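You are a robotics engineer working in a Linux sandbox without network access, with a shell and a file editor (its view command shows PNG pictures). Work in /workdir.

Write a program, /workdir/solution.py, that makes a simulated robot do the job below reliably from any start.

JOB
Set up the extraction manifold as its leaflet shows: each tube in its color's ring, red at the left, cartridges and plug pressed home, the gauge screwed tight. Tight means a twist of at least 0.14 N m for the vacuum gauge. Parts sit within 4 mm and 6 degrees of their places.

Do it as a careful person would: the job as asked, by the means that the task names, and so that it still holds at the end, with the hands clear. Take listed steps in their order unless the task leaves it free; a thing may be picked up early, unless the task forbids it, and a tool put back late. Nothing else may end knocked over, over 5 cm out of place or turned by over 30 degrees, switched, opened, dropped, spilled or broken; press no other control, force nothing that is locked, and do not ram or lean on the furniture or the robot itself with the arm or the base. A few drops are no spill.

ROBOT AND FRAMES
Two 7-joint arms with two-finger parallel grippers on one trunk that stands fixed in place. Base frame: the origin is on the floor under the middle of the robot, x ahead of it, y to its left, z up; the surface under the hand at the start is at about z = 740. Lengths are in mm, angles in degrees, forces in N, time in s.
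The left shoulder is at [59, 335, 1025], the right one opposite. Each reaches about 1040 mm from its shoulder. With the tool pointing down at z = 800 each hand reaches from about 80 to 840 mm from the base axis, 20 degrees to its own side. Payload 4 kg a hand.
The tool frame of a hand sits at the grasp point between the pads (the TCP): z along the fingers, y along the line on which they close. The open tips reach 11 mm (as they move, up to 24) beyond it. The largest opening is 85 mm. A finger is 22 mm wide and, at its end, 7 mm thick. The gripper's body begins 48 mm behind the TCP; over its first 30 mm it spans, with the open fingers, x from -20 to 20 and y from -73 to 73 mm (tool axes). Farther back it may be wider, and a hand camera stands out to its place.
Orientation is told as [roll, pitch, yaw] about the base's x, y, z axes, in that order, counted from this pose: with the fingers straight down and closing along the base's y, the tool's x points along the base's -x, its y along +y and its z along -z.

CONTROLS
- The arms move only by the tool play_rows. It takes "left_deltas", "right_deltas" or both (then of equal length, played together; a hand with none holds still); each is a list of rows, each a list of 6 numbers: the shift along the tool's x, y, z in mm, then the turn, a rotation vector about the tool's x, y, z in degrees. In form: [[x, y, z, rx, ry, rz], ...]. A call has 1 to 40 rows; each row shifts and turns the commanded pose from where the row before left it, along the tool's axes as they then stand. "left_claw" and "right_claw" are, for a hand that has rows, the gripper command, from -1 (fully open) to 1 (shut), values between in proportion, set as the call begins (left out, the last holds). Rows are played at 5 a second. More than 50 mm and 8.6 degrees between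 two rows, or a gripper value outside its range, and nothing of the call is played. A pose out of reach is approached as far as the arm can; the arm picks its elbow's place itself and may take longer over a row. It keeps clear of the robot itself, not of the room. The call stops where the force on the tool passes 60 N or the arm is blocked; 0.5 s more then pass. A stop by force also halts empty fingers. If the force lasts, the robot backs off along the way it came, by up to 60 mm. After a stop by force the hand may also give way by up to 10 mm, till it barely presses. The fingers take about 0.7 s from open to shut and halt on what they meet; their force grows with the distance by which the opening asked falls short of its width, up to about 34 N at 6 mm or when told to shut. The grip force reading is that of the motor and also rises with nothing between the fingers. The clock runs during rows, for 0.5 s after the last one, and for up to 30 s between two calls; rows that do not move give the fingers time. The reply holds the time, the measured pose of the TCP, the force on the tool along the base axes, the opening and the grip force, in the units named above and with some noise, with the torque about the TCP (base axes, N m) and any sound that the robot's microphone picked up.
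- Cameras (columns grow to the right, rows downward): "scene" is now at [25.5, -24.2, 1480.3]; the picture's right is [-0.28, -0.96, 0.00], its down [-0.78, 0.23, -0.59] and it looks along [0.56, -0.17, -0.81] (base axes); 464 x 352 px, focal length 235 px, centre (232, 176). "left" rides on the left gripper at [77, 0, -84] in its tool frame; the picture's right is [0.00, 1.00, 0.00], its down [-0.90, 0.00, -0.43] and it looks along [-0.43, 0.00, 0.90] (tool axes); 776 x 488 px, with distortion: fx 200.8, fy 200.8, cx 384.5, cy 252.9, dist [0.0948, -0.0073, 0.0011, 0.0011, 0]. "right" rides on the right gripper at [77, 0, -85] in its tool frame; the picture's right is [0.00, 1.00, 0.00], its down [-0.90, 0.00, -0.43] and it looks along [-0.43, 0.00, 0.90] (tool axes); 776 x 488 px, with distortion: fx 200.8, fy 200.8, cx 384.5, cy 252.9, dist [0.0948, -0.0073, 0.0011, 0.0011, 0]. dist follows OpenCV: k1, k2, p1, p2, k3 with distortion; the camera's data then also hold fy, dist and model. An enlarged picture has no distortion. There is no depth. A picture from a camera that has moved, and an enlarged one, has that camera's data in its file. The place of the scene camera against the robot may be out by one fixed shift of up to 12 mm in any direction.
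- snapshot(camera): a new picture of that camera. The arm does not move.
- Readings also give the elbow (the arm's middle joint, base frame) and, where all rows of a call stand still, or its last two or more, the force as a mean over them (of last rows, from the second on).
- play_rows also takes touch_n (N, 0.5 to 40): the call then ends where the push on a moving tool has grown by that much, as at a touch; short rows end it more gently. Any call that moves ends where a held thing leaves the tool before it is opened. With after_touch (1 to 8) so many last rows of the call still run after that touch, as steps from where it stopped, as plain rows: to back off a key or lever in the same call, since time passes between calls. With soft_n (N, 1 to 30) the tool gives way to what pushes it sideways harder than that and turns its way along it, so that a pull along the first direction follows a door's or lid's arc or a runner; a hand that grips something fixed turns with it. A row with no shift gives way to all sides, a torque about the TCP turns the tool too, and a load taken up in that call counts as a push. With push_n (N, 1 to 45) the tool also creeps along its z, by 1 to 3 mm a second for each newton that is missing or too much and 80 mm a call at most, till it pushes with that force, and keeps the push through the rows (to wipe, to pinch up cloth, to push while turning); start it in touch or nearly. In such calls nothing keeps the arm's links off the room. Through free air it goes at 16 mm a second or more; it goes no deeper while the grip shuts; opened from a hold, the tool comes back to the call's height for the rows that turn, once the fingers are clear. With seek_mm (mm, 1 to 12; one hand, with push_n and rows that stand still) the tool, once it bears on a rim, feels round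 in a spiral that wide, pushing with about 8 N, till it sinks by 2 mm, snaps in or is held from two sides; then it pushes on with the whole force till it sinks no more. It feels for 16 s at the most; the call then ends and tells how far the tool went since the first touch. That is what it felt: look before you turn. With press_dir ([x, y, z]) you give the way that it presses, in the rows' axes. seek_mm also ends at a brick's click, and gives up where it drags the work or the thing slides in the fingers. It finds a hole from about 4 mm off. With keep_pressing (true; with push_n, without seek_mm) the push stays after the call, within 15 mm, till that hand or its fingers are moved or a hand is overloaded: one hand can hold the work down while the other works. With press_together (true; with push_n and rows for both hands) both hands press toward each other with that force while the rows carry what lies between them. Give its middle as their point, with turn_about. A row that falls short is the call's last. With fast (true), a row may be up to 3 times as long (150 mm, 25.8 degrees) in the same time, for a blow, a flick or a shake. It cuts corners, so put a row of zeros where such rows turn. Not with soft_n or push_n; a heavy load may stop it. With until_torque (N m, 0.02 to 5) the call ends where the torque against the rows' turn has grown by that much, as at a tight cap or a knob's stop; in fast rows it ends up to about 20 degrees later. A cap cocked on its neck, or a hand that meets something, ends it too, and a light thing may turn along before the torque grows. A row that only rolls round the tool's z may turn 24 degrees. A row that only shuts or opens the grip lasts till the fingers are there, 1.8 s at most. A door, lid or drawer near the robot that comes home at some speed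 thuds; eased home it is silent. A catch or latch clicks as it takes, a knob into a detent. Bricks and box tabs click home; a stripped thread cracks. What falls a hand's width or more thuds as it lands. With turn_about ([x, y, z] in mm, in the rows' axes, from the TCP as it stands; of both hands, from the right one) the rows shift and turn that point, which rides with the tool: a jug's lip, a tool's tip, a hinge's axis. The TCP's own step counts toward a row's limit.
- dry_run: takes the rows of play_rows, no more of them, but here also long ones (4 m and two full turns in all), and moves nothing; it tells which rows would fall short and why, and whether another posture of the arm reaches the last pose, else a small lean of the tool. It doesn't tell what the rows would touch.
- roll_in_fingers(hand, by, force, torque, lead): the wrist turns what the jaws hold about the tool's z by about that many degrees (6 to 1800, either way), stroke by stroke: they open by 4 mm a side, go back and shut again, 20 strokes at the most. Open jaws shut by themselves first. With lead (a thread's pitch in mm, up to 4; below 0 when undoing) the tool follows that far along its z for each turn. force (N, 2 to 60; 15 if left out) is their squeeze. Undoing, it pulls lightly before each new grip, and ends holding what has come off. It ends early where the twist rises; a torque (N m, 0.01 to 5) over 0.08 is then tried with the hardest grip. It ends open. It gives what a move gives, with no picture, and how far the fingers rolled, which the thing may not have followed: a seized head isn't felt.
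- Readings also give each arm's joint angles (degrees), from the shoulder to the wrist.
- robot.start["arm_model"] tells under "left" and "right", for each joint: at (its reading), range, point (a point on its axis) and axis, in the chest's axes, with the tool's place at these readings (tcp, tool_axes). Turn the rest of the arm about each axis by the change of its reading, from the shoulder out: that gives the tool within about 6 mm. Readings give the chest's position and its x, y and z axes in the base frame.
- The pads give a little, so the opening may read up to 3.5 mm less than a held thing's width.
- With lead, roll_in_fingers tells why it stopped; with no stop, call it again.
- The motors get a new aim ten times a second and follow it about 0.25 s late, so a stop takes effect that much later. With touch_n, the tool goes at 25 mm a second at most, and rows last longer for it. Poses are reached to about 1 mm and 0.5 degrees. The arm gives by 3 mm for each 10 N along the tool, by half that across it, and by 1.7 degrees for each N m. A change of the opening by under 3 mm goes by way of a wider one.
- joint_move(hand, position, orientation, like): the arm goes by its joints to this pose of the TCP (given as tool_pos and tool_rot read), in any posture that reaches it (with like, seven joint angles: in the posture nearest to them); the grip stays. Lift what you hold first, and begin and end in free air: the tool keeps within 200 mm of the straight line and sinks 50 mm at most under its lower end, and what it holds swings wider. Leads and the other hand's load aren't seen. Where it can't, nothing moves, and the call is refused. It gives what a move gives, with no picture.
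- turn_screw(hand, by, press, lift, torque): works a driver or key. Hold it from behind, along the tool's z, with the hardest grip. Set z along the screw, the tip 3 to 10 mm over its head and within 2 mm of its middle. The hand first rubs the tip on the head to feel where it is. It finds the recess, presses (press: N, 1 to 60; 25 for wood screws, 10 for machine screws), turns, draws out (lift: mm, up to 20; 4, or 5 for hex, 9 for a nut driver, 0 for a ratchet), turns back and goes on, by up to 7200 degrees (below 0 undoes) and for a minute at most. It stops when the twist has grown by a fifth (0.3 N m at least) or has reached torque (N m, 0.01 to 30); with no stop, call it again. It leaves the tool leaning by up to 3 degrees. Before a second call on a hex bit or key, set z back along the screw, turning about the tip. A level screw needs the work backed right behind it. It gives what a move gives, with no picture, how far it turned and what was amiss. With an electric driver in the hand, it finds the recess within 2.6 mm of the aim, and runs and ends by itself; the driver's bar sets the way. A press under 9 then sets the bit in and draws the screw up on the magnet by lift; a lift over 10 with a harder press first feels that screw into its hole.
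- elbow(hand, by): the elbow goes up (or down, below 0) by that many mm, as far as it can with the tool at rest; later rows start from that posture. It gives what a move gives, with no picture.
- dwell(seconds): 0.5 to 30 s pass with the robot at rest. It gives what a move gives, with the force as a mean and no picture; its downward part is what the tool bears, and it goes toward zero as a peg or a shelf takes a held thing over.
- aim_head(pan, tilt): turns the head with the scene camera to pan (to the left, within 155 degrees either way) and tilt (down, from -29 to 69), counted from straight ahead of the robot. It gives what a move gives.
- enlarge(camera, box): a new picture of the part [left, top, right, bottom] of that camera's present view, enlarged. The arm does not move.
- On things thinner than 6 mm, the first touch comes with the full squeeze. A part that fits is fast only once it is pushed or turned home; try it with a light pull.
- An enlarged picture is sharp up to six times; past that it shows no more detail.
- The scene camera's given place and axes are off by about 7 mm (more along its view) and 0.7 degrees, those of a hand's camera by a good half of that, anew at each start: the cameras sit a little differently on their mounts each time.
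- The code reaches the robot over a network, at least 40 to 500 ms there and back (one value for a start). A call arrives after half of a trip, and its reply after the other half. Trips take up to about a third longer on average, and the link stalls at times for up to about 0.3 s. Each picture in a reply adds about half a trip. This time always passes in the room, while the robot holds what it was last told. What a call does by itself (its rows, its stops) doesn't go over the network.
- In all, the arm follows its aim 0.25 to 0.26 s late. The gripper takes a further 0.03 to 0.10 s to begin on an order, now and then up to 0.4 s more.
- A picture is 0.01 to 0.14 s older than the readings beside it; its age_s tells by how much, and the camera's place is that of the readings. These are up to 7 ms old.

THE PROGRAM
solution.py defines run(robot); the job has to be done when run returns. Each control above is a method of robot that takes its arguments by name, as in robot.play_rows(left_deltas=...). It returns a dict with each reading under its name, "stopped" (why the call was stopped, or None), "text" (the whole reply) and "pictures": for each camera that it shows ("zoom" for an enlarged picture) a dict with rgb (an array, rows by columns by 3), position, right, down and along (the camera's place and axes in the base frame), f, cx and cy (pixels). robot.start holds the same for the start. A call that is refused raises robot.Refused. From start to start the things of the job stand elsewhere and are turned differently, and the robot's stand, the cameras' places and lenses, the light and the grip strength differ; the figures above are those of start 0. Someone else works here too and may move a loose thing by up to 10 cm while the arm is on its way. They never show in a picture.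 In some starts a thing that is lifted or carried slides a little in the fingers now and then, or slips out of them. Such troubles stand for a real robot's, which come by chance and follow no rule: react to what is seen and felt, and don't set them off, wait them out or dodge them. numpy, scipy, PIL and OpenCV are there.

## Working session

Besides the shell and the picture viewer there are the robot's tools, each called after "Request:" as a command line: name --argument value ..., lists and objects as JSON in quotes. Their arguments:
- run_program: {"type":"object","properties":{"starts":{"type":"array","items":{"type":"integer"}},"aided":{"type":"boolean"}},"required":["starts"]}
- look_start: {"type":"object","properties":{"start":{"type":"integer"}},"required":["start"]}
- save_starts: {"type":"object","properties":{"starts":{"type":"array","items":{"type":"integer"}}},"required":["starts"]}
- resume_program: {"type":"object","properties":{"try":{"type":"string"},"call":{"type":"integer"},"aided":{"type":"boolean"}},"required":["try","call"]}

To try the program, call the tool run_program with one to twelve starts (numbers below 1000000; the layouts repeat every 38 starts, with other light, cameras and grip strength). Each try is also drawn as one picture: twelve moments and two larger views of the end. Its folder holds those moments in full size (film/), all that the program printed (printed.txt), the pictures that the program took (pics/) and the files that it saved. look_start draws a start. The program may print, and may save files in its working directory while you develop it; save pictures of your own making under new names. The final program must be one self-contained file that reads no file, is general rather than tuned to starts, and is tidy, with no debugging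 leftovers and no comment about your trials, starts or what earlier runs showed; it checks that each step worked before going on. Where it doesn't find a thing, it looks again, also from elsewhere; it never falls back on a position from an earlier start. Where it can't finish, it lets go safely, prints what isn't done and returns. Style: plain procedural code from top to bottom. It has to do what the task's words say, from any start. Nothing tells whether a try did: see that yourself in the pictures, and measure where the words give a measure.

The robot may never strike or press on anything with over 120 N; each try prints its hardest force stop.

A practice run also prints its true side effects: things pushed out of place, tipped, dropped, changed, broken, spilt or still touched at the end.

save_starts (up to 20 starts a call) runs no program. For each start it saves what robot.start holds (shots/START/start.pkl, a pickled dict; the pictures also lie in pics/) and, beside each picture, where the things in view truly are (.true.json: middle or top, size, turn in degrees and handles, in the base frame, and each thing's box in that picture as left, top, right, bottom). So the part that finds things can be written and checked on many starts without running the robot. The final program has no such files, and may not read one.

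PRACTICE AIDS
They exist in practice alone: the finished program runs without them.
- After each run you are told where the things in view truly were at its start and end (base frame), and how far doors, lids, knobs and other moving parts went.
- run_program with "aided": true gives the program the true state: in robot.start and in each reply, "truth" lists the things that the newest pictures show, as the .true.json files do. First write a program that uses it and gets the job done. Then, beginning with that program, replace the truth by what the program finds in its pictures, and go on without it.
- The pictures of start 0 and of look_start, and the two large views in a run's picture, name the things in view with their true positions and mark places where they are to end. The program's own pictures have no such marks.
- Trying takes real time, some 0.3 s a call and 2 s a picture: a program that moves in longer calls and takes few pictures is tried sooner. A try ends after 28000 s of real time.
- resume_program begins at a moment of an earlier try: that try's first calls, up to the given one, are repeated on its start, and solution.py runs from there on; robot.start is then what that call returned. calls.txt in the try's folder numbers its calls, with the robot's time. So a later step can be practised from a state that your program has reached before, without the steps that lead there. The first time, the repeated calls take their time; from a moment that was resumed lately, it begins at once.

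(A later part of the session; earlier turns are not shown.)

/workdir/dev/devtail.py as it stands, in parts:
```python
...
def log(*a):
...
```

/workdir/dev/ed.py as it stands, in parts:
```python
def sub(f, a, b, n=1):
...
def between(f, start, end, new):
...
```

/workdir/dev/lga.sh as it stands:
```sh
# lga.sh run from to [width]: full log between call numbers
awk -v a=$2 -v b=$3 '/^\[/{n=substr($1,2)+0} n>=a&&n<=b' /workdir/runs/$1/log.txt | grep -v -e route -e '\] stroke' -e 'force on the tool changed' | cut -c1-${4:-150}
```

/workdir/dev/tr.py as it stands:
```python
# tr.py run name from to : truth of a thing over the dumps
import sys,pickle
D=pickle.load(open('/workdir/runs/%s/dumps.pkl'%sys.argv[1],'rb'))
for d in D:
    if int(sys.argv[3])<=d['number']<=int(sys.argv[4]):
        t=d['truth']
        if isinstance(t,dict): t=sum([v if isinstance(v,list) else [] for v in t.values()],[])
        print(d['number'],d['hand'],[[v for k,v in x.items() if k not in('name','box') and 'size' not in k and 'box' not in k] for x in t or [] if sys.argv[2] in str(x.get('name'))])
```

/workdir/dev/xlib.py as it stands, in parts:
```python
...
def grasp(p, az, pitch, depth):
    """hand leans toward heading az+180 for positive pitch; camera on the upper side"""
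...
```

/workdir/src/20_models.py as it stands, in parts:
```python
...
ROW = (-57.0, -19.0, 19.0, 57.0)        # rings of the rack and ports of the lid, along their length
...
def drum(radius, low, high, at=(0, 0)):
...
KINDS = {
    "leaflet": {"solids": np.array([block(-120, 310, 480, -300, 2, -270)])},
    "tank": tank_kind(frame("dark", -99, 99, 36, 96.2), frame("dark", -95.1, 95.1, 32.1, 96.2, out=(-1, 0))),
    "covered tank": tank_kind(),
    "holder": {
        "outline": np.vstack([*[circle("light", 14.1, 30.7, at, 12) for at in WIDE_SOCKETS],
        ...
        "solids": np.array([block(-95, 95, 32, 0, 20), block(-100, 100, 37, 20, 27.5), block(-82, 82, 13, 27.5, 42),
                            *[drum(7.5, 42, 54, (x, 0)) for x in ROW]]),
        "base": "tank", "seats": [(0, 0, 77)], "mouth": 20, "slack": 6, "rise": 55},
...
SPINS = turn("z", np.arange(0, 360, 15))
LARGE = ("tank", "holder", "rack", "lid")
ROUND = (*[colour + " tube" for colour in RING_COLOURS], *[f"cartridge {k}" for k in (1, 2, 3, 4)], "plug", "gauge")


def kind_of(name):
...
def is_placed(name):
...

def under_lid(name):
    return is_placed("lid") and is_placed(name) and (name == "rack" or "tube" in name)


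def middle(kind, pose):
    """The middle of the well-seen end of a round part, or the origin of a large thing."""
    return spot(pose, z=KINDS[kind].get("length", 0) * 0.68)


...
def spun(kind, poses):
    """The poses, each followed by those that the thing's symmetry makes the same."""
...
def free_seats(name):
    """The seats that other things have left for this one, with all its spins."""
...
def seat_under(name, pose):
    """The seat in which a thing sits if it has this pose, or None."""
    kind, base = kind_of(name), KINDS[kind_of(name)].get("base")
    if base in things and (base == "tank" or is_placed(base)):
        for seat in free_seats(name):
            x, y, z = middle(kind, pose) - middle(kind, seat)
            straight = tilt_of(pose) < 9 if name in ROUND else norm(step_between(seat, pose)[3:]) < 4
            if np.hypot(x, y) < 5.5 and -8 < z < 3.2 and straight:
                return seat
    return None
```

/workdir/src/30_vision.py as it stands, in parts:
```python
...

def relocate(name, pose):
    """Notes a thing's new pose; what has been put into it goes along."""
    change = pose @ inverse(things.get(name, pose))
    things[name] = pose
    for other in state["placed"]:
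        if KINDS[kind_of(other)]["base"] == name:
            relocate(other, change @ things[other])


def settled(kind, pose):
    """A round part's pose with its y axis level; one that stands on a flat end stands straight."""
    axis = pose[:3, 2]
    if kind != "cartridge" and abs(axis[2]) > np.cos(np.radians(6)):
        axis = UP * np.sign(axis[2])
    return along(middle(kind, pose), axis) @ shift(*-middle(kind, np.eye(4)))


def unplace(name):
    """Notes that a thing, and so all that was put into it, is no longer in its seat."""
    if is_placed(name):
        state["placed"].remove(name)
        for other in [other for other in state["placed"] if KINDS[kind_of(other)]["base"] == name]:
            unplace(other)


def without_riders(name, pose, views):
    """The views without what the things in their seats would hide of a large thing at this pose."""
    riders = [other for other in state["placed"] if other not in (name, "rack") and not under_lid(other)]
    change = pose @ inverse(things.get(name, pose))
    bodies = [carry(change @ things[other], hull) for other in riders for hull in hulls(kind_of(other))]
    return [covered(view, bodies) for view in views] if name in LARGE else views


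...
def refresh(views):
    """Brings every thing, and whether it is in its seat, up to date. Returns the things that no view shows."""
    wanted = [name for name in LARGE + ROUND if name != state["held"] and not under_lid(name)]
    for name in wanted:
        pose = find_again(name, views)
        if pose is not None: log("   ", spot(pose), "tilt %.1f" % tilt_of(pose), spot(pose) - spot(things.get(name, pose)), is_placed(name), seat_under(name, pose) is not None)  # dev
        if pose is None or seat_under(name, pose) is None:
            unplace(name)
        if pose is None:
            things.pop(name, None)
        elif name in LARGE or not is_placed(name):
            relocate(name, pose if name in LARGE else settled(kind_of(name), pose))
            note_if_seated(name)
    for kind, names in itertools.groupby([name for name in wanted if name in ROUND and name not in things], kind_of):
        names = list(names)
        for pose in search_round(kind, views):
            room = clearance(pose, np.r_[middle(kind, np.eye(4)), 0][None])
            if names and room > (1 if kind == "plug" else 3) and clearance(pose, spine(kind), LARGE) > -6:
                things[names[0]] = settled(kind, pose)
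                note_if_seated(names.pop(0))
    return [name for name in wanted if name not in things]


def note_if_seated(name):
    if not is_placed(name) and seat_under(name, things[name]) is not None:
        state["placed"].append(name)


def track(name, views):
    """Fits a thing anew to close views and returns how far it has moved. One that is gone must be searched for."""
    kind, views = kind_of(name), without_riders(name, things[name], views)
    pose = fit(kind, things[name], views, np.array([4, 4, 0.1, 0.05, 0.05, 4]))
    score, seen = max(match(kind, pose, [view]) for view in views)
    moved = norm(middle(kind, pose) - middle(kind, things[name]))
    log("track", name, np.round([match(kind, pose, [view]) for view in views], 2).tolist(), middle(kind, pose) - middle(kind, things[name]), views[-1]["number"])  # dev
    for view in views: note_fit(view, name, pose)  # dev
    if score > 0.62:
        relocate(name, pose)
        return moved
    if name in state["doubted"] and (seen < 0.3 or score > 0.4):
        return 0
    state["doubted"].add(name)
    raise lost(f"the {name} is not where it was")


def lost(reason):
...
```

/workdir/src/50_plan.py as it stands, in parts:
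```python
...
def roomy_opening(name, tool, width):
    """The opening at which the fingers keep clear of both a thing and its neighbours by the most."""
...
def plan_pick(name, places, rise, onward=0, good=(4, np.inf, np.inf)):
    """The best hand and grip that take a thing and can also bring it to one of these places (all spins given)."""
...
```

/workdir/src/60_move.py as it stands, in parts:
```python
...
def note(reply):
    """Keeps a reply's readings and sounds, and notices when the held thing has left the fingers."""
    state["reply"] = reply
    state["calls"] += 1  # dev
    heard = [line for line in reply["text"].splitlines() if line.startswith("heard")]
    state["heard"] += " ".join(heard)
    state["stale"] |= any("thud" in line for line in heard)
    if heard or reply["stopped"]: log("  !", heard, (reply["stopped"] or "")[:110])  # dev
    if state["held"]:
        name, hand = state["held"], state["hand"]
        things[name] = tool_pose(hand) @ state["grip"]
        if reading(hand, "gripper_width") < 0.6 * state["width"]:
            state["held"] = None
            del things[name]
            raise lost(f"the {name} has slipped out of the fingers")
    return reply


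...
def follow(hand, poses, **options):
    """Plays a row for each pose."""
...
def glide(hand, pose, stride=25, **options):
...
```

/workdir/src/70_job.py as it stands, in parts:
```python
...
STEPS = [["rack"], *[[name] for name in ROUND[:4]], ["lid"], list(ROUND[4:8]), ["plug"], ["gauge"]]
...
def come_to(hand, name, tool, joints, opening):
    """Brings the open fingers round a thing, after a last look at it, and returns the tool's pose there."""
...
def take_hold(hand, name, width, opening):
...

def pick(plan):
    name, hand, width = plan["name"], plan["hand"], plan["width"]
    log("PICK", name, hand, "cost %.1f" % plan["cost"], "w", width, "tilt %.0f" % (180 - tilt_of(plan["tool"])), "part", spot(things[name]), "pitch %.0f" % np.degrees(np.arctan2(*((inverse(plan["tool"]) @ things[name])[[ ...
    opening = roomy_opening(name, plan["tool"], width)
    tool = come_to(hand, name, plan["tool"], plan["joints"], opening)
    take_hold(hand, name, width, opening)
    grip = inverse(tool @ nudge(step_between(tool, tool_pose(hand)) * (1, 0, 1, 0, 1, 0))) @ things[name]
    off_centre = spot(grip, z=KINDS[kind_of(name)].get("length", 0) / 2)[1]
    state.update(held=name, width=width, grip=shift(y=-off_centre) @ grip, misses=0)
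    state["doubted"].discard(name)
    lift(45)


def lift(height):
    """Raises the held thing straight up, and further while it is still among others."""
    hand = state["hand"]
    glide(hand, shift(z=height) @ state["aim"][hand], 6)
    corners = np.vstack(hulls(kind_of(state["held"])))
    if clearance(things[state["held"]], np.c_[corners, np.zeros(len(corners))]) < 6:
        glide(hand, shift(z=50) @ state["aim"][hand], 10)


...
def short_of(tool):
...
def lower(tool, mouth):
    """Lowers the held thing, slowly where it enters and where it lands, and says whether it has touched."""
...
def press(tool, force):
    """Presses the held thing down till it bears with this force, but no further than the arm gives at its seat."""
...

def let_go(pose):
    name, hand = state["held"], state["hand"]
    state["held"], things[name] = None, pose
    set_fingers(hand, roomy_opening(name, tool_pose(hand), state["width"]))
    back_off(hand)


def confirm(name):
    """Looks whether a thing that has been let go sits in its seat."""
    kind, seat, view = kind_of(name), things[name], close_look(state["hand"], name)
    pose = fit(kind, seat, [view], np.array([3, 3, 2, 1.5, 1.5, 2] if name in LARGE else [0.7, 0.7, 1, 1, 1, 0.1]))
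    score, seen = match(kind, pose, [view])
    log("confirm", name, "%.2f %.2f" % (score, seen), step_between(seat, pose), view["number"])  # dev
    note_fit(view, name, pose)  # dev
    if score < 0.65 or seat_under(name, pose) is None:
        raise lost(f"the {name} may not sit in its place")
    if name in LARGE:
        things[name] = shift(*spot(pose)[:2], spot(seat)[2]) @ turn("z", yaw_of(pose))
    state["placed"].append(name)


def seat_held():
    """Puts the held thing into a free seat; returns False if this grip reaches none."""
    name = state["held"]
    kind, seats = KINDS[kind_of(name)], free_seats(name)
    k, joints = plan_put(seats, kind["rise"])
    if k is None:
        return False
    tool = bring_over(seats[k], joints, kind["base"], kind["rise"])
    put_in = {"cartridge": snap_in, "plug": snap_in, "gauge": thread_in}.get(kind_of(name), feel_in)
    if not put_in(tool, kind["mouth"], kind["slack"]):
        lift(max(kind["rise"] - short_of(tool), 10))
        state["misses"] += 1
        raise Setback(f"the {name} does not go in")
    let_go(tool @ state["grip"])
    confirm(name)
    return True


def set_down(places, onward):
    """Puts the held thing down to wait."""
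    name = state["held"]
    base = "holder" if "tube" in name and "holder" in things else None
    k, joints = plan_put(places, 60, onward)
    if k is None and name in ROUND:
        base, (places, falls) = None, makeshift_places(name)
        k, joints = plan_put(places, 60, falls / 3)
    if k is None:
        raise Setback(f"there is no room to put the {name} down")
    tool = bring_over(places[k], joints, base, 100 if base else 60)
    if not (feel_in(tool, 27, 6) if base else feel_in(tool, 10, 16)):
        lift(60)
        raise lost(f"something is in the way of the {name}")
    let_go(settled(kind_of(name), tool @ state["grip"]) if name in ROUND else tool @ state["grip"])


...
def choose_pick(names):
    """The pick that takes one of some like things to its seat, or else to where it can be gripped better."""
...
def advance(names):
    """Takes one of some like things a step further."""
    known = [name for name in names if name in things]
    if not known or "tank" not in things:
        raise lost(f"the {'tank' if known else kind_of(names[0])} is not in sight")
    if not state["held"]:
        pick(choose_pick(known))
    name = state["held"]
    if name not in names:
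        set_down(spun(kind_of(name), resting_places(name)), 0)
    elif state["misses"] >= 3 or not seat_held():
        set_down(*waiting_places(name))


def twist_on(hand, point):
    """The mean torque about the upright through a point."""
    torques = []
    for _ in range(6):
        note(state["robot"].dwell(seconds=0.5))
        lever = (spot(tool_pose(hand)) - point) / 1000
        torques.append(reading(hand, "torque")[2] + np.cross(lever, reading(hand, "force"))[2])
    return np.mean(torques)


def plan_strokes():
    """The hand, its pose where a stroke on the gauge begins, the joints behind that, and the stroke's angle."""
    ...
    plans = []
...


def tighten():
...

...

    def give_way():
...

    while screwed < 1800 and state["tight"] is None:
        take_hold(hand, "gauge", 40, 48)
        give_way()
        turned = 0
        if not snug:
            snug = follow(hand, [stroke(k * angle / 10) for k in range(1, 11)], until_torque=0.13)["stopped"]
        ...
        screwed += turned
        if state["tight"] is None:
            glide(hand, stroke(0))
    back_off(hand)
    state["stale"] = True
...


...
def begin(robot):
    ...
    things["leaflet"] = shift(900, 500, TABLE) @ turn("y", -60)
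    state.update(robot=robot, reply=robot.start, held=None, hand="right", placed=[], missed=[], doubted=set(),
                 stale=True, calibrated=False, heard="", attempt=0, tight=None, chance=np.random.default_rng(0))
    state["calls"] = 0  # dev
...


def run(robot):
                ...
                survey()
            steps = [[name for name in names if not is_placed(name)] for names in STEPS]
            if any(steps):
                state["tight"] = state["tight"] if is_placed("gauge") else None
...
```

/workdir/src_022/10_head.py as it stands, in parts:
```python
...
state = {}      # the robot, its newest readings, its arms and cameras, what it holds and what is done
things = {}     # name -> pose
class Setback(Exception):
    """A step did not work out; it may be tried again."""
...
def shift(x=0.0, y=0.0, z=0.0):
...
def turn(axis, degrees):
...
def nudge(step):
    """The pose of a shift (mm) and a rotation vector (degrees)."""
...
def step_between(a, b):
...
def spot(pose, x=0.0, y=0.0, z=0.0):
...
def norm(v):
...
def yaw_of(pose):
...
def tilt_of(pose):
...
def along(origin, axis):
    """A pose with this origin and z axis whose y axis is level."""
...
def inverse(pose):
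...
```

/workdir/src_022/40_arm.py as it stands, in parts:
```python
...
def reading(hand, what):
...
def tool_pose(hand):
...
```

```bash
cd /workdir; python dev/tr.py 023_start39 gauge 280 302; python dev/tr.py 023_start49 plug 270 296; python dev/tr.py 023_start53 blue 110 145;  python dev/tr.py 023_start53 rack 110 145; bash dev/lga.sh 023_start53 112 145 150; python dev/tr.py 023_start38 plug 270 350;  bash dev/lga.sh 023_start38 277 345 150 | grep -v -e refresh -e '^  ' -e '\]     '
```

```text
283 right [[[730.0, 232.0, 758.0], -122.0, 0, [740.0, 776.0]]]
291 right [[[730.0, 232.0, 758.0], -122.0, 0, [740.0, 776.0]]]
300 right [[[799.0, 273.0, 755.0], -111.0, 47, [722.0, 787.0]]]
270 right [[[725.0, 16.0, 748.0], 18.0, 90, [737.0, 759.0]]]
273 left [[[725.0, 16.0, 748.0], 18.0, 90, [737.0, 759.0]]]
275 left [[[725.0, 16.0, 748.0], 18.0, 90, [737.0, 759.0]]]
277 left [[[725.0, 16.0, 748.0], 18.0, 90, [737.0, 759.0]]]
279 left [[[725.0, 16.0, 748.0], 18.0, 90, [737.0, 759.0]]]
283 left [[[725.0, 16.0, 748.0], 18.0, 90, [737.0, 759.0]]]
292 left [[[671.0, -61.0, 748.0], -133.0, 90, [737.0, 759.0]]]
294 left [[[671.0, -61.0, 748.0], -133.0, 90, [737.0, 759.0]]]
296 left [[[671.0, -61.0, 748.0], -133.0, 90, [737.0, 759.0]]]
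115 right [[[611.0, 198.0, 782.0], -90.0, 0, [745.0, 820.0]], [[518.0, 708.0, 784.0], [[433.0, 809.0, 742.0], [455.0, 632.0, 801.0], [608.0, 636.0, 743.0], [582.0, 855.0, 747.0]], 884.0, [[612.0, 716.0, 744.0], [507.0, 688.0, 742.0], [598.0, 836.0, 752.0], [587.0, 648.0, 741.0]], 0.12, [407.0, 740.0, 744.0]]]
124 left [[[528.0, -103.0, 912.0], -72.0, 0, [875.0, 950.0]]]
125 right [[[528.0, -103.0, 912.0], -72.0, 0, [875.0, 950.0]]]
135 left [[[528.0, -103.0, 911.0], -71.0, 1, [874.0, 949.0]]]
136 right [[[528.0, -103.0, 912.0], -71.0, 1, [874.0, 949.0]]]
143 right [[[573.0, -101.0, 795.0], -71.0, 0, [758.0, 833.0]]]
115 right [[[571.0, -43.0, 794.0], -87.0, 0, [754.0, 834.0]]]
124 left [[[571.0, -43.0, 794.0], -87.0, 0, [754.0, 834.0]]]
125 right [[[571.0, -43.0, 794.0], -87.0, 0, [754.0, 834.0]]]
135 left [[[571.0, -44.0, 794.0], -87.0, 0, [754.0, 834.0]]]
136 right [[[571.0, -44.0, 794.0], -87.0, 0, [754.0, 834.0]]]
143 right [[[570.0, -44.0, 794.0], -87.0, 0, [754.0, 834.0]]]
[115 311] track blue tube [[1.35, 1.0]] [-0.6 -0.1  0. ] 115
[117 317] at blue tube [-0.2  0.1 -0.1 -0.1  0.3 -0.2] [-0.4  0.2 -0.1] opening 28.0
[118 319] grip 14.9 33.6 [-0.8  0.  -0.1]
[119 322] put cost 1.1
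[123 334] side view 0.57 [583.2  49.6 955.3] tilt 60
[125 334] held held blue tube [[0.96, 1.0], [1.35, 0.65]] [37  5  9 11 40 37 36  5  3  2] 4 [ 0.4 -0.2 -0.8 -0.  -1.4 -0.1] 124
[125 334] track rack [[0.83, 0.3], [1.01, 0.55]] [ 0.5 -0.2  0. ] 124
[128 345] lowered 18.8 off [-0.5 -0. ] [-0.6  0.1  0.7] True
[129 349] SETBACK the blue tube does not go in
[129 349] put cost 1.2
[134 363] side view 0.57 [564.9  82.6 967.4] tilt 58
[136 363] held held blue tube [[1.01, 1.0], [1.29, 0.67]] [40  2  8 11 36 40 35  6  4  1] 0 [-0.1 -0.   0.2 -0.2  0.2  0.1] 135
[136 363] track rack [[0.72, 0.28], [0.98, 0.52]] [-0.5  0.   0. ] 135
[139 376] lowered -0.9 off [0.1 0.5] [-0.3  0.1  0.6] True
[143 381] confirm blue tube 0.86 1.00 [ 0.  -0.1 -0.4  0.4  0.1  0. ] 143
[143 381] PICK cartridge 4 left cost 5.0 w 15.6 tilt 0 part [710.8 134.3 750.2] pitch -60
278 left []
286 left [[[726.0, -30.0, 748.0], -168.0, 90, [739.0, 757.0]]]
295 right [[[445.0, 5.0, 808.0], 116.0, 85, [798.0, 818.0]]]
296 left [[[445.0, 5.0, 808.0], 116.0, 85, [798.0, 818.0]]]
308 right [[[395.0, 6.0, 748.0], -179.0, 90, [737.0, 759.0]]]
311 right []
313 right [[[395.0, 6.0, 748.0], -179.0, 90, [737.0, 759.0]]]
315 right [[[395.0, 6.0, 748.0], -179.0, 90, [737.0, 759.0]]]
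317 right [[[395.0, 6.0, 748.0], -179.0, 90, [737.0, 759.0]]]
320 left [[[395.0, 6.0, 748.0], -179.0, 90, [737.0, 759.0]]]
322 left []
324 left [[[395.0, 6.0, 748.0], -179.0, 90, [737.0, 759.0]]]
326 left [[[395.0, 6.0, 748.0], -179.0, 90, [737.0, 759.0]]]
331 right [[[395.0, 6.0, 748.0], -179.0, 90, [737.0, 759.0]]]
340 left [[[565.0, -300.0, 855.0], -21.0, 1, [840.0, 869.0]]]
341 right [[[565.0, -300.0, 855.0], -21.0, 1, [840.0, 869.0]]]
350 right [[[591.0, -242.0, 796.0], -23.0, 0, [781.0, 810.0]]]
[278 610] confirm cartridge 3 0.91 1.00 [-0.4 -0.5  0.8  0.   0.4 -0. ] 278
[278 610] PICK plug left cost 13.5 w 16.0 tilt 24 part [722.6 -16.1 749.7] pitch 120
[286 628] track plug [[1.29, 1.0]] [ 0.3 -0.8  0. ] 286
[288 634] at plug [-0.3  1.4  1.  -0.2 -0.  -0.1] [-0.4 -0.7  0.3] opening 28.0
[289 635] grip 16.1 24.1 [-0.2 -0.6  0.2]
[290 637] put cost inf
[290 637] put cost 9.1
[294 652] side view 0.49 [ 335.2 -213.6  964.1] tilt 47
[296 652] held held plug [[1.24, 1.0], [0.91, 0.26]] [16 13 16 16 15 16 17 17 14  9] 0 [ 0.5  0.  -0.7 -0.1  2.4  0.1] 295
[299 660] lowered 1.2 off [-0.1  0.5] [ 0.2 -1.2 -0.5] True
[302 664] PICK plug right cost 7.5 w 16.0 tilt 40 part [400.   19.7 748. ] pitch 50
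[308 675] track plug [[1.22, 1.0]] [-5.1 -0.7  0. ] 308
[308 675] SETBACK the plug has moved
[326 728] survey 0 missing [] 
[326 728] PICK plug right cost 6.7 w 16.0 tilt 42 part [395.   20.7 748.4] pitch 50
[331 740] track plug [[1.24, 1.0]] [-0.1 -1.2  0. ] 331
[333 745] at plug [ 0.2 -1.   0.2  0.   0.   0. ] [-1.3 -0.4 -1.1] opening 28.0
[334 747] grip 15.5 23.9 [ 0.3 -0.7  0.1]
[335 749] put cost 3.5
[339 771] side view 0.70 [ 665.1  -52.1 1010.7] tilt 47
[341 771] held held plug [[1.18, 1.0], [1.21, 0.65]] [23  6  6 22 23 23 20 11  8  1] 5 [-1.1  0.1  1.1 -0.  -3.2  0. ] 340
[341 771] track tank [[0.95, 0.88], [0.95, 0.46]] [1.1 0.  0.1] 340
[344 779] lowered -0.8 off [0.3 0.7] [ 1.1  0.1 -1.9] True
[345 781] pressed -1.0 [-1.2  1.5  7.4] False
```

```bash
cd /workdir; cp -r src src_023; cat > solution.py <<'EOF'
import numpy as np
from scipy.spatial.transform import Rotation
def run(robot):
    r = robot.start
    def R(r): return Rotation.from_euler("xyz", r["left_tool_rot"], degrees=True).as_matrix() @ np.diag([-1,1,-1])
    def weigh(tag):
        out=[]
        for s in (0.5,0.5,0.5,1.5,1.5):
            q=robot.dwell(seconds=s); out.append(np.round(q["left_force"],2).tolist())
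        print(tag, q["left_tool_pos"], out, np.round(q["right_force"],2)); return q
    r=weigh("at rest")
    for k in range(4):
        up=R(r).T@np.array([0,0,1.5])
        q=robot.play_rows(left_deltas=[[*map(float,up),0,0,0]]*2)
        print([l for l in q["text"].splitlines() if "heard" in l])
        r=weigh("up %d"%(3*k+3))
    up=R(r).T@np.array([0,0,-1.0])
    q=robot.play_rows(left_deltas=[[*map(float,up),0,0,0]]*20,touch_n=4)
    print(q["stopped"]); r=weigh("down")
EOF
```

```text
(no output)
```

Request:
resume_program --try "023_start50" --call 257 --aided true

```text
start 50: the program ran to its end; ended at 738 s after 35 calls; force stops 0; side effects: spe lid is still touched; spe cartridge0 is still touched; picture: runs/024_start50/film.png
truly, at the start (base frame, mm): glass manifold tank middle [502.0, -195.0, 788.0], turned 133.0 degrees; tube rack middle [716.0, -192.0, 780.0], turned -70.0 degrees; manifold lid middle [674.0, 273.0, 767.0], turned 5.0 degrees; red collection tube middle [655.0, 148.0, 782.0], turned -90.0 degrees; yellow collection tube middle [567.0, 148.0, 782.0], turned -90.0 degrees; green collection tube middle [699.0, 148.0, 782.0], turned -90.0 degrees; blue collection tube middle [611.0, 148.0, 782.0], turned -90.0 degrees; extraction cartridge middle [549.0, 62.0, 749.0], turned 100.0 degrees; extraction cartridge middle [613.0, 101.0, 782.0], turned -90.0 degrees; extraction cartridge middle [610.0, -36.0, 749.0], turned 96.0 degrees; extraction cartridge middle [701.0, 102.0, 782.0], turned -90.0 degrees; vacuum gauge middle [823.0, 189.0, 758.0], turned 166.0 degrees; vent plug middle [786.0, 113.0, 754.0], turned 176.0 degrees; parts holder middle [659.0, 124.0, 756.0], turned -90.0 degrees; cover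 nut middle [625.0, -622.0, 847.0], turned -90.0 degrees
truly, at the end (base frame, mm): glass manifold tank middle [502.0, -195.0, 788.0], turned 133.0 degrees; tube rack middle [521.0, -217.0, 794.0], turned 134.0 degrees; manifold lid middle [520.0, -214.0, 844.0], turned -47.0 degrees; red collection tube middle [561.0, -259.0, 795.0], turned -136.0 degrees; yellow collection tube middle [534.0, -231.0, 795.0], turned -166.0 degrees; green collection tube middle [507.0, -205.0, 795.0], turned -166.0 degrees; blue collection tube middle [482.0, -177.0, 795.0], turned -47.0 degrees; extraction cartridge middle [507.0, -199.0, 901.0], turned -2.0 degrees; extraction cartridge middle [559.0, -256.0, 899.0], turned -90.0 degrees; extraction cartridge middle [533.0, -228.0, 899.0], turned -22.0 degrees; extraction cartridge middle [481.0, -173.0, 899.0], turned -121.0 degrees; vacuum gauge middle [823.0, 189.0, 758.0], turned 166.0 degrees; vent plug middle [786.0, 113.0, 754.0], turned 176.0 degrees; parts holder middle [659.0, 124.0, 756.0], turned -90.0 degrees; manifold leaflet middle [894.0, -130.0, 873.0], turned -88.0 degrees
at rest [512.7, -183.1, 884.0] [[0.4, 2.8, 14.0], [0.0, 2.8, 13.4], [1.1, 3.5, 14.0], [1.1, 2.8, 13.4], [0.4, 2.6, 13.7]] [0.1 0.1 0.1]
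[]
up 3 [512.7, -183.2, 884.0] [[1.3, 1.7, 9.8], [0.4, -0.5, 10.0], [0.8, -0.1, 9.2], [0.6, 1.0, 11.2], [0.0, 1.6, 9.2]] [ 0.   0.1 -0.2]
[]
up 6 [512.7, -183.2, 884.1] [[1.5, -0.9, 5.2], [0.8, -0.5, 5.4], [1.1, -0.8, 5.2], [1.0, -1.3, 5.6], [0.8, -0.5, 6.6]] [ 0.4  0.7 -0.1]
[]
up 9 [512.2, -182.7, 884.2] [[1.9, -0.1, 3.1], [1.5, -0.5, 2.9], [1.4, 0.3, 1.7], [1.4, -0.8, 3.3], [1.9, -1.1, 2.2]] [-0.2  0.3  0. ]
[]
up 12 [512.6, -181.9, 885.0] [[1.6, -2.3, -1.4], [1.5, -2.3, -1.2], [0.7, -2.0, -2.1], [1.0, -2.1, -1.9], [1.9, -2.4, -1.0]] [ 0.6 -0.1 -0.5]
stopped in row 6 (left hand): the force on the tool changed by as much as was asked; the commanded pose now lies on the row's line, as far along as the tool got
down [512.8, -182.0, 884.5] [[0.1, 0.6, 0.5], [-0.8, -0.5, 0.5], [0.1, 0.5, 0.6], [0.7, -0.9, 0.3], [0.9, -1.3, 0.0]] [ 0.9  0.  -0.1]
```

```bash
cd /workdir; python - <<'EOF'
import re,glob,numpy as np
for f in sorted(glob.glob('runs/023_*/log.txt')):
    z={'left':[],'right':[]};hand=None
    for l in open(f):
        m=re.search(r'PICK .* (left|right) cost',l)
        if m: hand=m.group(1)
        m=re.search(r'\] at .*\] \[(.*)\] opening',l)
        if m: z[hand].append(float(m.group(1).split()[2]))
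    print(f[5:16],*["%s n=%d mean %.2f sd %.2f"%(h,len(v),np.mean(v),np.std(v)) for h,v in z.items() if v])
EOF
cat dev/ed.py
```

```text
023_start38 left n=4 mean 0.07 sd 0.69 right n=11 mean -0.15 sd 0.44
023_start39 left n=3 mean 0.10 sd 0.28 right n=12 mean -0.10 sd 0.45
023_start40 left n=3 mean 0.17 sd 0.54 right n=11 mean 0.15 sd 0.42
023_start42 left n=6 mean -0.20 sd 0.41 right n=7 mean -0.03 sd 0.16
023_start43 left n=5 mean -0.20 sd 0.60 right n=9 mean -0.14 sd 0.42
023_start44 left n=4 mean 0.20 sd 0.32 right n=9 mean -0.18 sd 0.47
023_start46 left n=3 mean 0.27 sd 0.05 right n=11 mean 0.00 sd 0.62
023_start47 right n=13 mean -0.16 sd 0.57
023_start49 left n=2 mean -0.05 sd 0.85 right n=12 mean -0.15 sd 0.41
023_start50 left n=5 mean 0.14 sd 0.46 right n=5 mean 0.10 sd 0.48
023_start52 left n=3 mean -0.40 sd 0.28 right n=10 mean -0.23 sd 0.21
023_start53 left n=3 mean -0.33 sd 0.37 right n=11 mean 0.06 sd 0.45
def sub(f, a, b, n=1):
    f=F.get(f,f); s=open(f).read(); assert s.count(a)>=1, (f,a); assert n!=1 or s.count(a)==1, (f,a,s.count(a)); open(f,'w').write(s.replace(a,b))
def between(f, start, end, new):
    f=F.get(f,f); s=open(f).read(); i=s.index(start); j=s.index(end,i) if end else len(s); open(f,'w').write(s[:i]+new+s[j:])
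F={k:'/workdir/src/'+v for k,v in dict(H='10_head.py',M='20_models.py',V='30_vision.py',A='40_arm.py',P='50_plan.py',W='60_move.py',J='70_job.py').items()}
```

```bash
cd /workdir; cat > /tmp/e1.py <<'EOF'
exec(open('/workdir/dev/ed.py').read())
# models
sub('M','*[drum(7.5, 42, 54, (x, 0)) for x in ROW]','*[drum(10, 42, 55, (x, 0)) for x in ROW]')
sub('M','''LARGE = ("tank", "holder", "rack", "lid")
''','''LARGE = ("tank", "holder", "rack", "lid")
SNAPPING = ("cartridge", "plug")
''')
between('M','def under_lid(name):','def middle(kind','''def is_done(name):
    return name in state["fixed" if kind_of(name) in SNAPPING else "placed"]


def under_lid(name):
    return name in state["fixed"] and (name == "rack" or "tube" in name)


''')
sub('M','''    if base in things and (base == "tank" or is_placed(base)):
        for seat in free_seats(name):
            x, y, z = middle(kind, pose) - middle(kind, seat)
            straight = tilt_of(pose) < 9 if name in ROUND else norm(step_between(seat, pose)[3:]) < 4
            if np.hypot(x, y) < 5.5 and -8 < z < 3.2 and straight:
                return seat
''','''    aside, above, lean = (12, 16, 16) if kind == "cartridge" else (5.5, 3.2, 9)
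    if base in things and (base == "tank" or is_placed(base)):
        for seat in free_seats(name):
            x, y, z = middle(kind, pose) - middle(kind, seat)
            straight = tilt_of(pose) < lean if name in ROUND else norm(step_between(seat, pose)[3:]) < 4
            if np.hypot(x, y) < aside and -max(above, 8) < z < above and straight:
                return seat
''')
# vision
between('V','def relocate(name, pose):','def settled(','''def relocate(name, pose):
    """Notes a thing's new pose; what has been put into it goes along."""
    things[name] = pose
    for other, seat in state["placed"].items():
        if KINDS[kind_of(other)]["base"] == name:
            relocate(other, pose @ seat)


''')
between('V','def unplace(name):','def without_riders(','''def note_seated(name, pose):
    """Notes that a thing sits in its seat at this pose; the lid shuts the rack and the tubes in."""
    things[name] = pose
    state["placed"][name] = inverse(things[KINDS[kind_of(name)]["base"]]) @ pose
    if name == "lid":
        state["fixed"].update(("rack", *ROUND[:4]))


def unplace(name):
    """Notes that a thing, and so all that was put into it, is no longer in its seat."""
    if is_placed(name):
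        del state["placed"][name]
        state["fixed"].discard(name)
        for other in [other for other in state["placed"] if KINDS[kind_of(other)]["base"] == name]:
            unplace(other)


''')
sub('V','''    """Brings every thing, and whether it is in its seat, up to date. Returns the things that no view shows."""
    wanted = [name for name in LARGE + ROUND if name != state["held"] and not under_lid(name)]
    for name in wanted:
''','''    """Brings what can move, and whether it is in its seat, up to date. Returns the things that no view shows."""
    wanted = [name for name in LARGE + ROUND if name != state["held"]]
    for name in (name for name in wanted if name not in state["fixed"]):
''')
between('V','def note_if_seated(name):','def track(name','''def note_if_seated(name):
    seat = seat_under(name, things[name])
    if seat is not None and not is_placed(name):
        note_seated(name, things[name] if name in LARGE else seat)


''')
# move
sub('W','''    state["stale"] |= any("thud" in line for line in heard)
''','''    state["stale"] |= any("thud" in line or "pop" in line for line in heard)
    if any("pop" in line for line in heard):
        state["fixed"] -= {name for name in ROUND if kind_of(name) in SNAPPING}
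''')
# job
between('J','def pick(plan):','def lift(height):','''def grasp(plan):
    name, hand, width = plan["name"], plan["hand"], plan["width"]
    log("PICK", name, hand, "cost %.1f" % plan["cost"], "w", width, "tilt %.0f" % (180 - tilt_of(plan["tool"])), "part", spot(things[name]), "pitch %.0f" % np.degrees(np.arctan2(*((inverse(plan["tool"]) @ things[name])[[0, 2], 2] * (1, -1)))))  # dev
    opening = roomy_opening(name, plan["tool"], width)
    tool = come_to(hand, name, plan["tool"], plan["joints"], opening)
    take_hold(hand, name, width, opening)
    grip = inverse(tool @ nudge(step_between(tool, tool_pose(hand)) * (1, 0, 1, 0, 1, 0))) @ things[name]
    off_centre = spot(grip, z=KINDS[kind_of(name)].get("length", 0) / 2)[1]
    state.update(held=name, width=width, grip=shift(y=-off_centre) @ grip, misses=0)
    state["doubted"].discard(name)


''')
sub('J','''def let_go(pose):''','''def mean_load(hand):
    """The force on a hand at rest and the torque, as means of several readings."""
    loads = []
    for _ in range(6):
        note(state["robot"].dwell(seconds=0.5))
        loads.append((reading(hand, "force"), reading(hand, "torque")))
    return np.mean(loads, 0)


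def sticks_in_lid():
    """Whether the held cartridge, raised a little, takes the lid along; if so, both are set back."""
    hand, tool = state["hand"], tool_pose(state["hand"])
    glide(hand, shift(z=7) @ tool, 2)
    weight = -mean_load(hand)[0][2]
    log("weight %.2f" % weight)  # dev
    if weight > 0.8:
        glide(hand, shift(z=-2) @ tool, 1, touch_n=4)
    return weight > 0.8


def let_go(pose):''')
sub('J','''    if name in LARGE:
        things[name] = shift(*spot(pose)[:2], spot(seat)[2]) @ turn("z", yaw_of(pose))
    state["placed"].append(name)
''','''    note_seated(name, shift(*spot(pose)[:2], spot(seat)[2]) @ turn("z", yaw_of(pose)) if name in LARGE else seat)
''')
between('J','''    put_in = {"cartridge"''','def set_down(','''    put_in = snap_in if kind_of(name) in SNAPPING else thread_in if name == "gauge" else feel_in
    home = put_in(tool, kind["mouth"], kind["slack"])
    if not home and not (kind["base"] == "lid" and sticks_in_lid()):
        lift(max(kind["rise"] - short_of(tool), 10))
        state["misses"] += 1
        raise Setback(f"the {name} does not go in")
    let_go(tool @ state["grip"])
    if put_in is not snap_in:
        confirm(name)
    else:
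        note_seated(name, things[name])
        state["fixed"].update([name] * home)
    return True


def press_home(name):
    """Takes a fresh grip on a part that stands in its port, and presses it down as far as it goes."""
    seat = things[name]
    plan = plan_pick(name, spun(kind_of(name), seat), 0)
    if plan["cost"] == np.inf:
        raise lost(f"no grip reaches the {name}")
    grasp(plan)
    press(shift(z=-KINDS[kind_of(name)]["mouth"]) @ tool_pose(plan["hand"]), 17)
    borne = state["reply"]["stopped"] or reading(plan["hand"], "force")[2] > 13
    let_go(things[KINDS[kind_of(name)]["base"]] @ state["placed"][name])
    if not borne:
        raise lost(f"the {name} does not sit in its port")
    state["fixed"].add(name)


''')
sub('J','''    if not state["held"]:
        pick(choose_pick(known))
''','''    if not state["held"]:
        if any(map(is_placed, known)):
            return press_home(next(filter(is_placed, known)))
        grasp(choose_pick(known))
        lift(45)
''')
between('J','def twist_on(hand, point):','def plan_strokes(','''def twist_on(hand, point):
    """The torque about the upright through a point."""
    force, torque = mean_load(hand)
    return torque[2] + np.cross((spot(tool_pose(hand)) - point) / 1000, force)[2]


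''')
sub('J','''        take_hold(hand, "gauge", 40, 48)
        give_way()
''','''        take_hold(hand, "gauge", 40, 48)
        state["fixed"].add("gauge")
        give_way()
''')
sub('J','''    if state["tight"] is None:
        raise Setback("the gauge's thread''','''    if state["tight"] is None:
        state["fixed"].discard("gauge")
        raise Setback("the gauge's thread''')
sub('J','placed=[], missed=[], doubted=set(),\n                 stale=True,','placed={}, fixed=set(), missed=[],\n                 doubted=set(), stale=True,')
sub('J','steps = [[name for name in names if not is_placed(name)] for names in STEPS]','steps = [[name for name in names if not is_done(name)] for names in STEPS]')
sub('J','for name in names if not is_placed(name)]\n    undone +=','for name in names if not is_done(name)]\n    undone +=')
EOF
python /tmp/e1.py; grep -n 'placed"\]' src/*.py | cut -c1-160; sed -n '/^def begin/,/^def run/p' src/70_job.py
```

```text
src/20_models.py:182:    return name in state["placed"]
src/20_models.py:186:    return name in state["fixed" if kind_of(name) in SNAPPING else "placed"]
src/20_models.py:251:    taken = [spot(things[other]) for other in state["placed"] if other != name and kind_of(other) == kind]
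src/30_vision.py:318:    for other, seat in state["placed"].items():
src/30_vision.py:334:    state["placed"][name] = inverse(things[KINDS[kind_of(name)]["base"]]) @ pose
src/30_vision.py:342:        del state["placed"][name]
src/30_vision.py:344:        for other in [other for other in state["placed"] if KINDS[kind_of(other)]["base"] == name]:
src/30_vision.py:350:    riders = [other for other in state["placed"] if other not in (name, "rack") and not under_lid(other)]
src/60_move.py:156:    nearer = [name for name in state["placed"] if "cartridge" in name
src/70_job.py:239:    let_go(things[KINDS[kind_of(name)]["base"]] @ state["placed"][name])
src/70_job.py:428:        if len(state["placed"]) > most_placed:
src/70_job.py:429:            most_placed, state["attempt"] = len(state["placed"]), 0
def begin(robot):
    things.clear()
    things["leaflet"] = shift(900, 500, TABLE) @ turn("y", -60)
    state.update(robot=robot, reply=robot.start, held=None, hand="right", placed={}, fixed=set(), missed=[],
                 doubted=set(), stale=True, calibrated=False, heard="", attempt=0, tight=None, chance=np.random.default_rng(0))
    state["calls"] = 0  # dev
    state["aim"] = {hand: tool_pose(hand) for hand in HANDS}
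    state["mount"] = {hand: np.eye(4) for hand in HANDS}
    state["lens"] = {}
    for hand in HANDS:
        lens = robot.start["pictures"][hand]
        state["lens"][hand] = (lens, inverse(tool_pose(hand)) @ new_view(hand, lens)["camera"])
    learn_arms(robot.start)


def run(robot):
```

```bash
cd /workdir; grep -h "heard" runs/02[0-3]*/log.txt runs/01[89]*/log.txt | sed -e 's/.*\(heard: [^]]*\).*/\1/' | sort | uniq -c; grep "pop" runs/0*/log.txt | cut -c1-120; awk '/^\[/{n=substr($1,2)+0} n>=249&&n<=256' runs/023_start39/log.txt | cut -c1-150
```

```text
      1 heard: pop'
      1 heard: pop, pop'
    154 heard: snap'
      4 heard: thud'
runs/022_start38/log.txt:[515 1192]   ! ['heard: pop'] 
runs/023_start40/log.txt:[681 1568]   ! ['heard: pop, pop'] 
[250 628]   ! [] stopped in row 13 (left hand): the force on the tool changed by as much as was asked; the commanded pose now l
[250 628] lowered 8.0 off [0.4 0.4] [-0.7  0.   0.1] True
[251 633]   ! ['heard: snap'] 
[251 633] pressed -0.2 [-3.9  6.1  9.9] False
[256 639] confirm cartridge 4 0.83 1.00 [ 0.2  1.4  1.   0.2 -0.2 -0. ] 256
[256 639] PICK plug right cost 3.8 w 16.0 tilt 40 part [742.7 106.9 750.5] pitch -40
[256 639] route 1
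```

```bash
cd /workdir; cat > /tmp/e2.py <<'EOF'
exec(open('/workdir/dev/ed.py').read())
sub('V','''    things[name] = pose
    for other, seat in state["placed"].items():
''','''    things[name] = pose
    if is_placed(name):
        note_seated(name, pose)
    for other, seat in state["placed"].items():
''')
between('J','''    let_go(tool @ state["grip"])
    if put_in is not snap_in:''','def set_down(','''    let_go(tool @ state["grip"] if home else things[name])
    if put_in is snap_in:
        note_seated(name, things[name])
        state["fixed"].update([name] * home)
    else:
        confirm(name)
    return True


def press_home(name):
    """Takes a fresh grip on a part that stands in its port, and presses it down as far as it goes."""
    plan = plan_pick(name, free_seats(name), 0)
    if plan["cost"] == np.inf:
        raise lost(f"no grip reaches the {name}")
    grasp(plan)
    press(shift(z=-KINDS[kind_of(name)]["mouth"]) @ tool_pose(plan["hand"]), 17)
    borne = state["reply"]["stopped"] or reading(plan["hand"], "force")[2] > 12
    let_go(things[name])
    if not borne:
        raise lost(f"the {name} does not sit in its port")
    note_seated(name, things[name])
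    state["fixed"].add(name)


''')
sub('J','''fixed=set(), missed=[],
                 doubted=set(), stale=True, calibrated=False, heard="", attempt=0, tight=None, chance=np.random.default_rng(0))''','''fixed=set(), missed=[],
                 doubted=set(), stale=True, calibrated=False, heard="", attempt=0, tight=None,
                 chance=np.random.default_rng(0))''')
EOF
python /tmp/e2.py; cat dev/mk.py; cat > /tmp/inj1.py <<'EOF'
# fault injection: second cartridge is pressed only lightly (3 N .. 6 N)
plain_snap_in = snap_in
COUNT = [0]
def snap_in(tool, mouth, slack):
    COUNT[0] += 1
    if COUNT[0] in (2, 4):
        state["heard"] = ""
        lower(tool, mouth)
        follow(state["hand"], shift(z=np.arange(short_of(tool) - 0.7, 2.5 if COUNT[0]==2 else 4.5, -0.7)) @ tool, touch_n=8)
        log("INJECTED", short_of(tool), state["heard"])
        return "snap" in state["heard"]
    return plain_snap_in(tool, mouth, slack)
EOF
python dev/mk.py /tmp/inj1.py; python -c "import ast;ast.parse(open('solution.py').read())"
```

```text
import sys,glob
s=''.join(open(f).read() for f in sorted(glob.glob('/workdir/src/*.py')))+open('/workdir/dev/devtail.py').read()+'\n'+open(sys.argv[1]).read()
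compile(s,'solution.py','exec'); open('/workdir/solution.py','w').write(s)
```

Request:
run_program --starts '[40,50,41]' --aided true

```text
start 40: the program ran to its end; ended at 1224 s after 573 calls; force stops 0; side effects: none; picture: runs/025_start40/film.png
truly, at the start (base frame, mm): glass manifold tank middle [385.0, -120.0, 788.0], turned 41.0 degrees; tube rack middle [625.0, -387.0, 780.0], turned -52.0 degrees; manifold lid middle [638.0, -195.0, 767.0], turned -163.0 degrees; red collection tube middle [605.0, 98.0, 782.0], turned -90.0 degrees; yellow collection tube middle [517.0, 98.0, 782.0], turned -90.0 degrees; green collection tube middle [649.0, 98.0, 782.0], turned -90.0 degrees; blue collection tube middle [561.0, 98.0, 782.0], turned -90.0 degrees; extraction cartridge middle [438.0, 85.0, 749.0], turned -3.0 degrees; extraction cartridge middle [563.0, 51.0, 782.0], turned -90.0 degrees; extraction cartridge middle [607.0, 52.0, 782.0], turned -90.0 degrees; extraction cartridge middle [651.0, 52.0, 782.0], turned -90.0 degrees; vacuum gauge middle [742.0, 188.0, 758.0], turned -137.0 degrees; vent plug middle [743.0, 39.0, 754.0], turned 78.0 degrees; parts holder middle [609.0, 74.0, 756.0], turned -90.0 degrees; manifold leaflet middle [865.0, -178.0, 873.0], turned -90.0 degrees
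truly, at the end (base frame, mm): glass manifold tank middle [386.0, -120.0, 788.0], turned 41.0 degrees; tube rack middle [366.0, -139.0, 794.0], turned 41.0 degrees; manifold lid middle [366.0, -139.0, 844.0], turned -139.0 degrees; red collection tube middle [323.0, -176.0, 795.0], turned 160.0 degrees; yellow collection tube middle [352.0, -152.0, 795.0], turned -78.0 degrees; green collection tube middle [381.0, -127.0, 795.0], turned 11.0 degrees; blue collection tube middle [410.0, -101.0, 795.0], turned 10.0 degrees; extraction cartridge middle [380.0, -126.0, 899.0], turned 175.0 degrees; extraction cartridge middle [323.0, -176.0, 899.0], turned -47.0 degrees; extraction cartridge middle [408.0, -101.0, 899.0], turned -62.0 degrees; extraction cartridge middle [351.0, -151.0, 899.0], turned 156.0 degrees; vacuum gauge middle [483.0, -69.0, 800.0], turned 166.0 degrees; vent plug middle [449.0, -30.0, 796.0], turned 15.0 degrees; cover nut middle [575.0, -672.0, 847.0], turned -90.0 degrees; pump head cover middle [575.0, -730.0, 838.0], turned -90.0 degrees; blue t-shirt middle [468.0, 607.0, 784.0], its own corners (two of the hem, then the upper outer ends) [[562.0, 616.0, 744.0], [458.0, 588.0, 742.0], [549.0, 736.0, 752.0], [537.0, 547.0, 741.0]], the middle of its top edge [357.0, 640.0, 744.0], 12% lying open
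Trying again: the lid does not go in.
Trying again: the lid does not go in.
Trying again: the lid does not go in.
Trying again: the cartridge 3 does not go in.
Trying again: the cartridge 1 does not go in.
Trying again: the fingers did not get hold of the cartridge 4.
The manifold is set up; the gauge is tight at 0.21 N m.

start 50: the program ran to its end; ended at 1161 s after 489 calls; force stops 0; side effects: none; picture: runs/025_start50/film.png
truly, at the start (base frame, mm): glass manifold tank middle [502.0, -195.0, 788.0], turned 133.0 degrees; tube rack middle [716.0, -192.0, 780.0], turned -70.0 degrees; manifold lid middle [674.0, 273.0, 767.0], turned 5.0 degrees; red collection tube middle [655.0, 148.0, 782.0], turned -90.0 degrees; yellow collection tube middle [567.0, 148.0, 782.0], turned -90.0 degrees; green collection tube middle [699.0, 148.0, 782.0], turned -90.0 degrees; blue collection tube middle [611.0, 148.0, 782.0], turned -90.0 degrees; extraction cartridge middle [549.0, 62.0, 749.0], turned 100.0 degrees; extraction cartridge middle [613.0, 101.0, 782.0], turned -90.0 degrees; extraction cartridge middle [610.0, -36.0, 749.0], turned 96.0 degrees; extraction cartridge middle [701.0, 102.0, 782.0], turned -90.0 degrees; vacuum gauge middle [823.0, 189.0, 758.0], turned 166.0 degrees; vent plug middle [786.0, 113.0, 754.0], turned 176.0 degrees; parts holder middle [659.0, 124.0, 756.0], turned -90.0 degrees; cover nut middle [625.0, -622.0, 847.0], turned -90.0 degrees
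truly, at the end (base frame, mm): glass manifold tank middle [501.0, -195.0, 788.0], turned 133.0 degrees; tube rack middle [520.0, -218.0, 794.0], turned 134.0 degrees; manifold lid middle [520.0, -215.0, 844.0], turned -47.0 degrees; red collection tube middle [559.0, -259.0, 795.0], turned -137.0 degrees; yellow collection tube middle [534.0, -231.0, 795.0], turned 178.0 degrees; green collection tube middle [507.0, -205.0, 795.0], turned -92.0 degrees; blue collection tube middle [481.0, -177.0, 795.0], turned -78.0 degrees; extraction cartridge middle [507.0, -201.0, 899.0], turned -14.0 degrees; extraction cartridge middle [559.0, -257.0, 899.0], turned -80.0 degrees; extraction cartridge middle [533.0, -229.0, 899.0], turned -18.0 degrees; extraction cartridge middle [481.0, -173.0, 899.0], turned -129.0 degrees; vacuum gauge middle [447.0, -99.0, 800.0], turned 109.0 degrees; vent plug middle [409.0, -135.0, 796.0], turned 144.0 degrees; cover nut middle [625.0, -622.0, 847.0], turned -90.0 degrees; pump head cover middle [625.0, -680.0, 838.0], turned -90.0 degrees; rotor spider middle [619.0, -680.0, 833.0], turned -90.0 degrees
The manifold is set up; the gauge is tight at 0.19 N m.

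start 41: the program ran to its end; ended at 956 s after 449 calls; force stops 0; side effects: none; picture: runs/025_start41/film.png
truly, at the start (base frame, mm): glass manifold tank middle [558.0, -125.0, 788.0], turned 78.0 degrees; tube rack middle [623.0, -392.0, 780.0], turned -168.0 degrees; manifold lid middle [694.0, -159.0, 767.0], turned 87.0 degrees; red collection tube middle [655.0, 148.0, 782.0], turned -90.0 degrees; yellow collection tube middle [567.0, 148.0, 782.0], turned -90.0 degrees; green collection tube middle [699.0, 148.0, 782.0], turned -90.0 degrees; blue collection tube middle [611.0, 148.0, 782.0], turned -90.0 degrees; extraction cartridge middle [424.0, 30.0, 749.0], turned -134.0 degrees; extraction cartridge middle [613.0, 101.0, 782.0], turned -90.0 degrees; extraction cartridge middle [679.0, 45.0, 751.0], turned -171.0 degrees; extraction cartridge middle [701.0, 102.0, 782.0], turned -90.0 degrees; vacuum gauge middle [817.0, 163.0, 758.0], turned -164.0 degrees; vent plug middle [720.0, 65.0, 754.0], turned 38.0 degrees; parts holder middle [659.0, 124.0, 756.0], turned -90.0 degrees; manifold leaflet middle [896.0, -88.0, 873.0], turned -90.0 degrees
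truly, at the end (base frame, mm): glass manifold tank middle [558.0, -125.0, 788.0], turned 78.0 degrees; tube rack middle [555.0, -151.0, 794.0], turned 78.0 degrees; manifold lid middle [553.0, -152.0, 844.0], turned 79.0 degrees; red collection tube middle [544.0, -206.0, 795.0], turned -172.0 degrees; yellow collection tube middle [551.0, -170.0, 795.0], turned -132.0 degrees; green collection tube middle [559.0, -133.0, 795.0], turned -87.0 degrees; blue collection tube middle [567.0, -95.0, 795.0], turned -101.0 degrees; extraction cartridge middle [541.0, -208.0, 899.0], turned -177.0 degrees; extraction cartridge middle [549.0, -170.0, 899.0], turned -85.0 degrees; extraction cartridge middle [556.0, -133.0, 899.0], turned 108.0 degrees; extraction cartridge middle [564.0, -96.0, 899.0], turned -65.0 degrees; vacuum gauge middle [605.0, -25.0, 800.0], turned 133.0 degrees; vent plug middle [554.0, -15.0, 796.0], turned -3.0 degrees; cover nut middle [625.0, -622.0, 847.0], turned -90.0 degrees; pump head cover middle [625.0, -680.0, 838.0], turned -90.0 degrees; rotor spider middle [619.0, -680.0, 833.0], turned -90.0 degrees
Trying again: the cartridge 1 does not go in.
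The manifold is set up; the gauge is tight at 0.20 N m.
```

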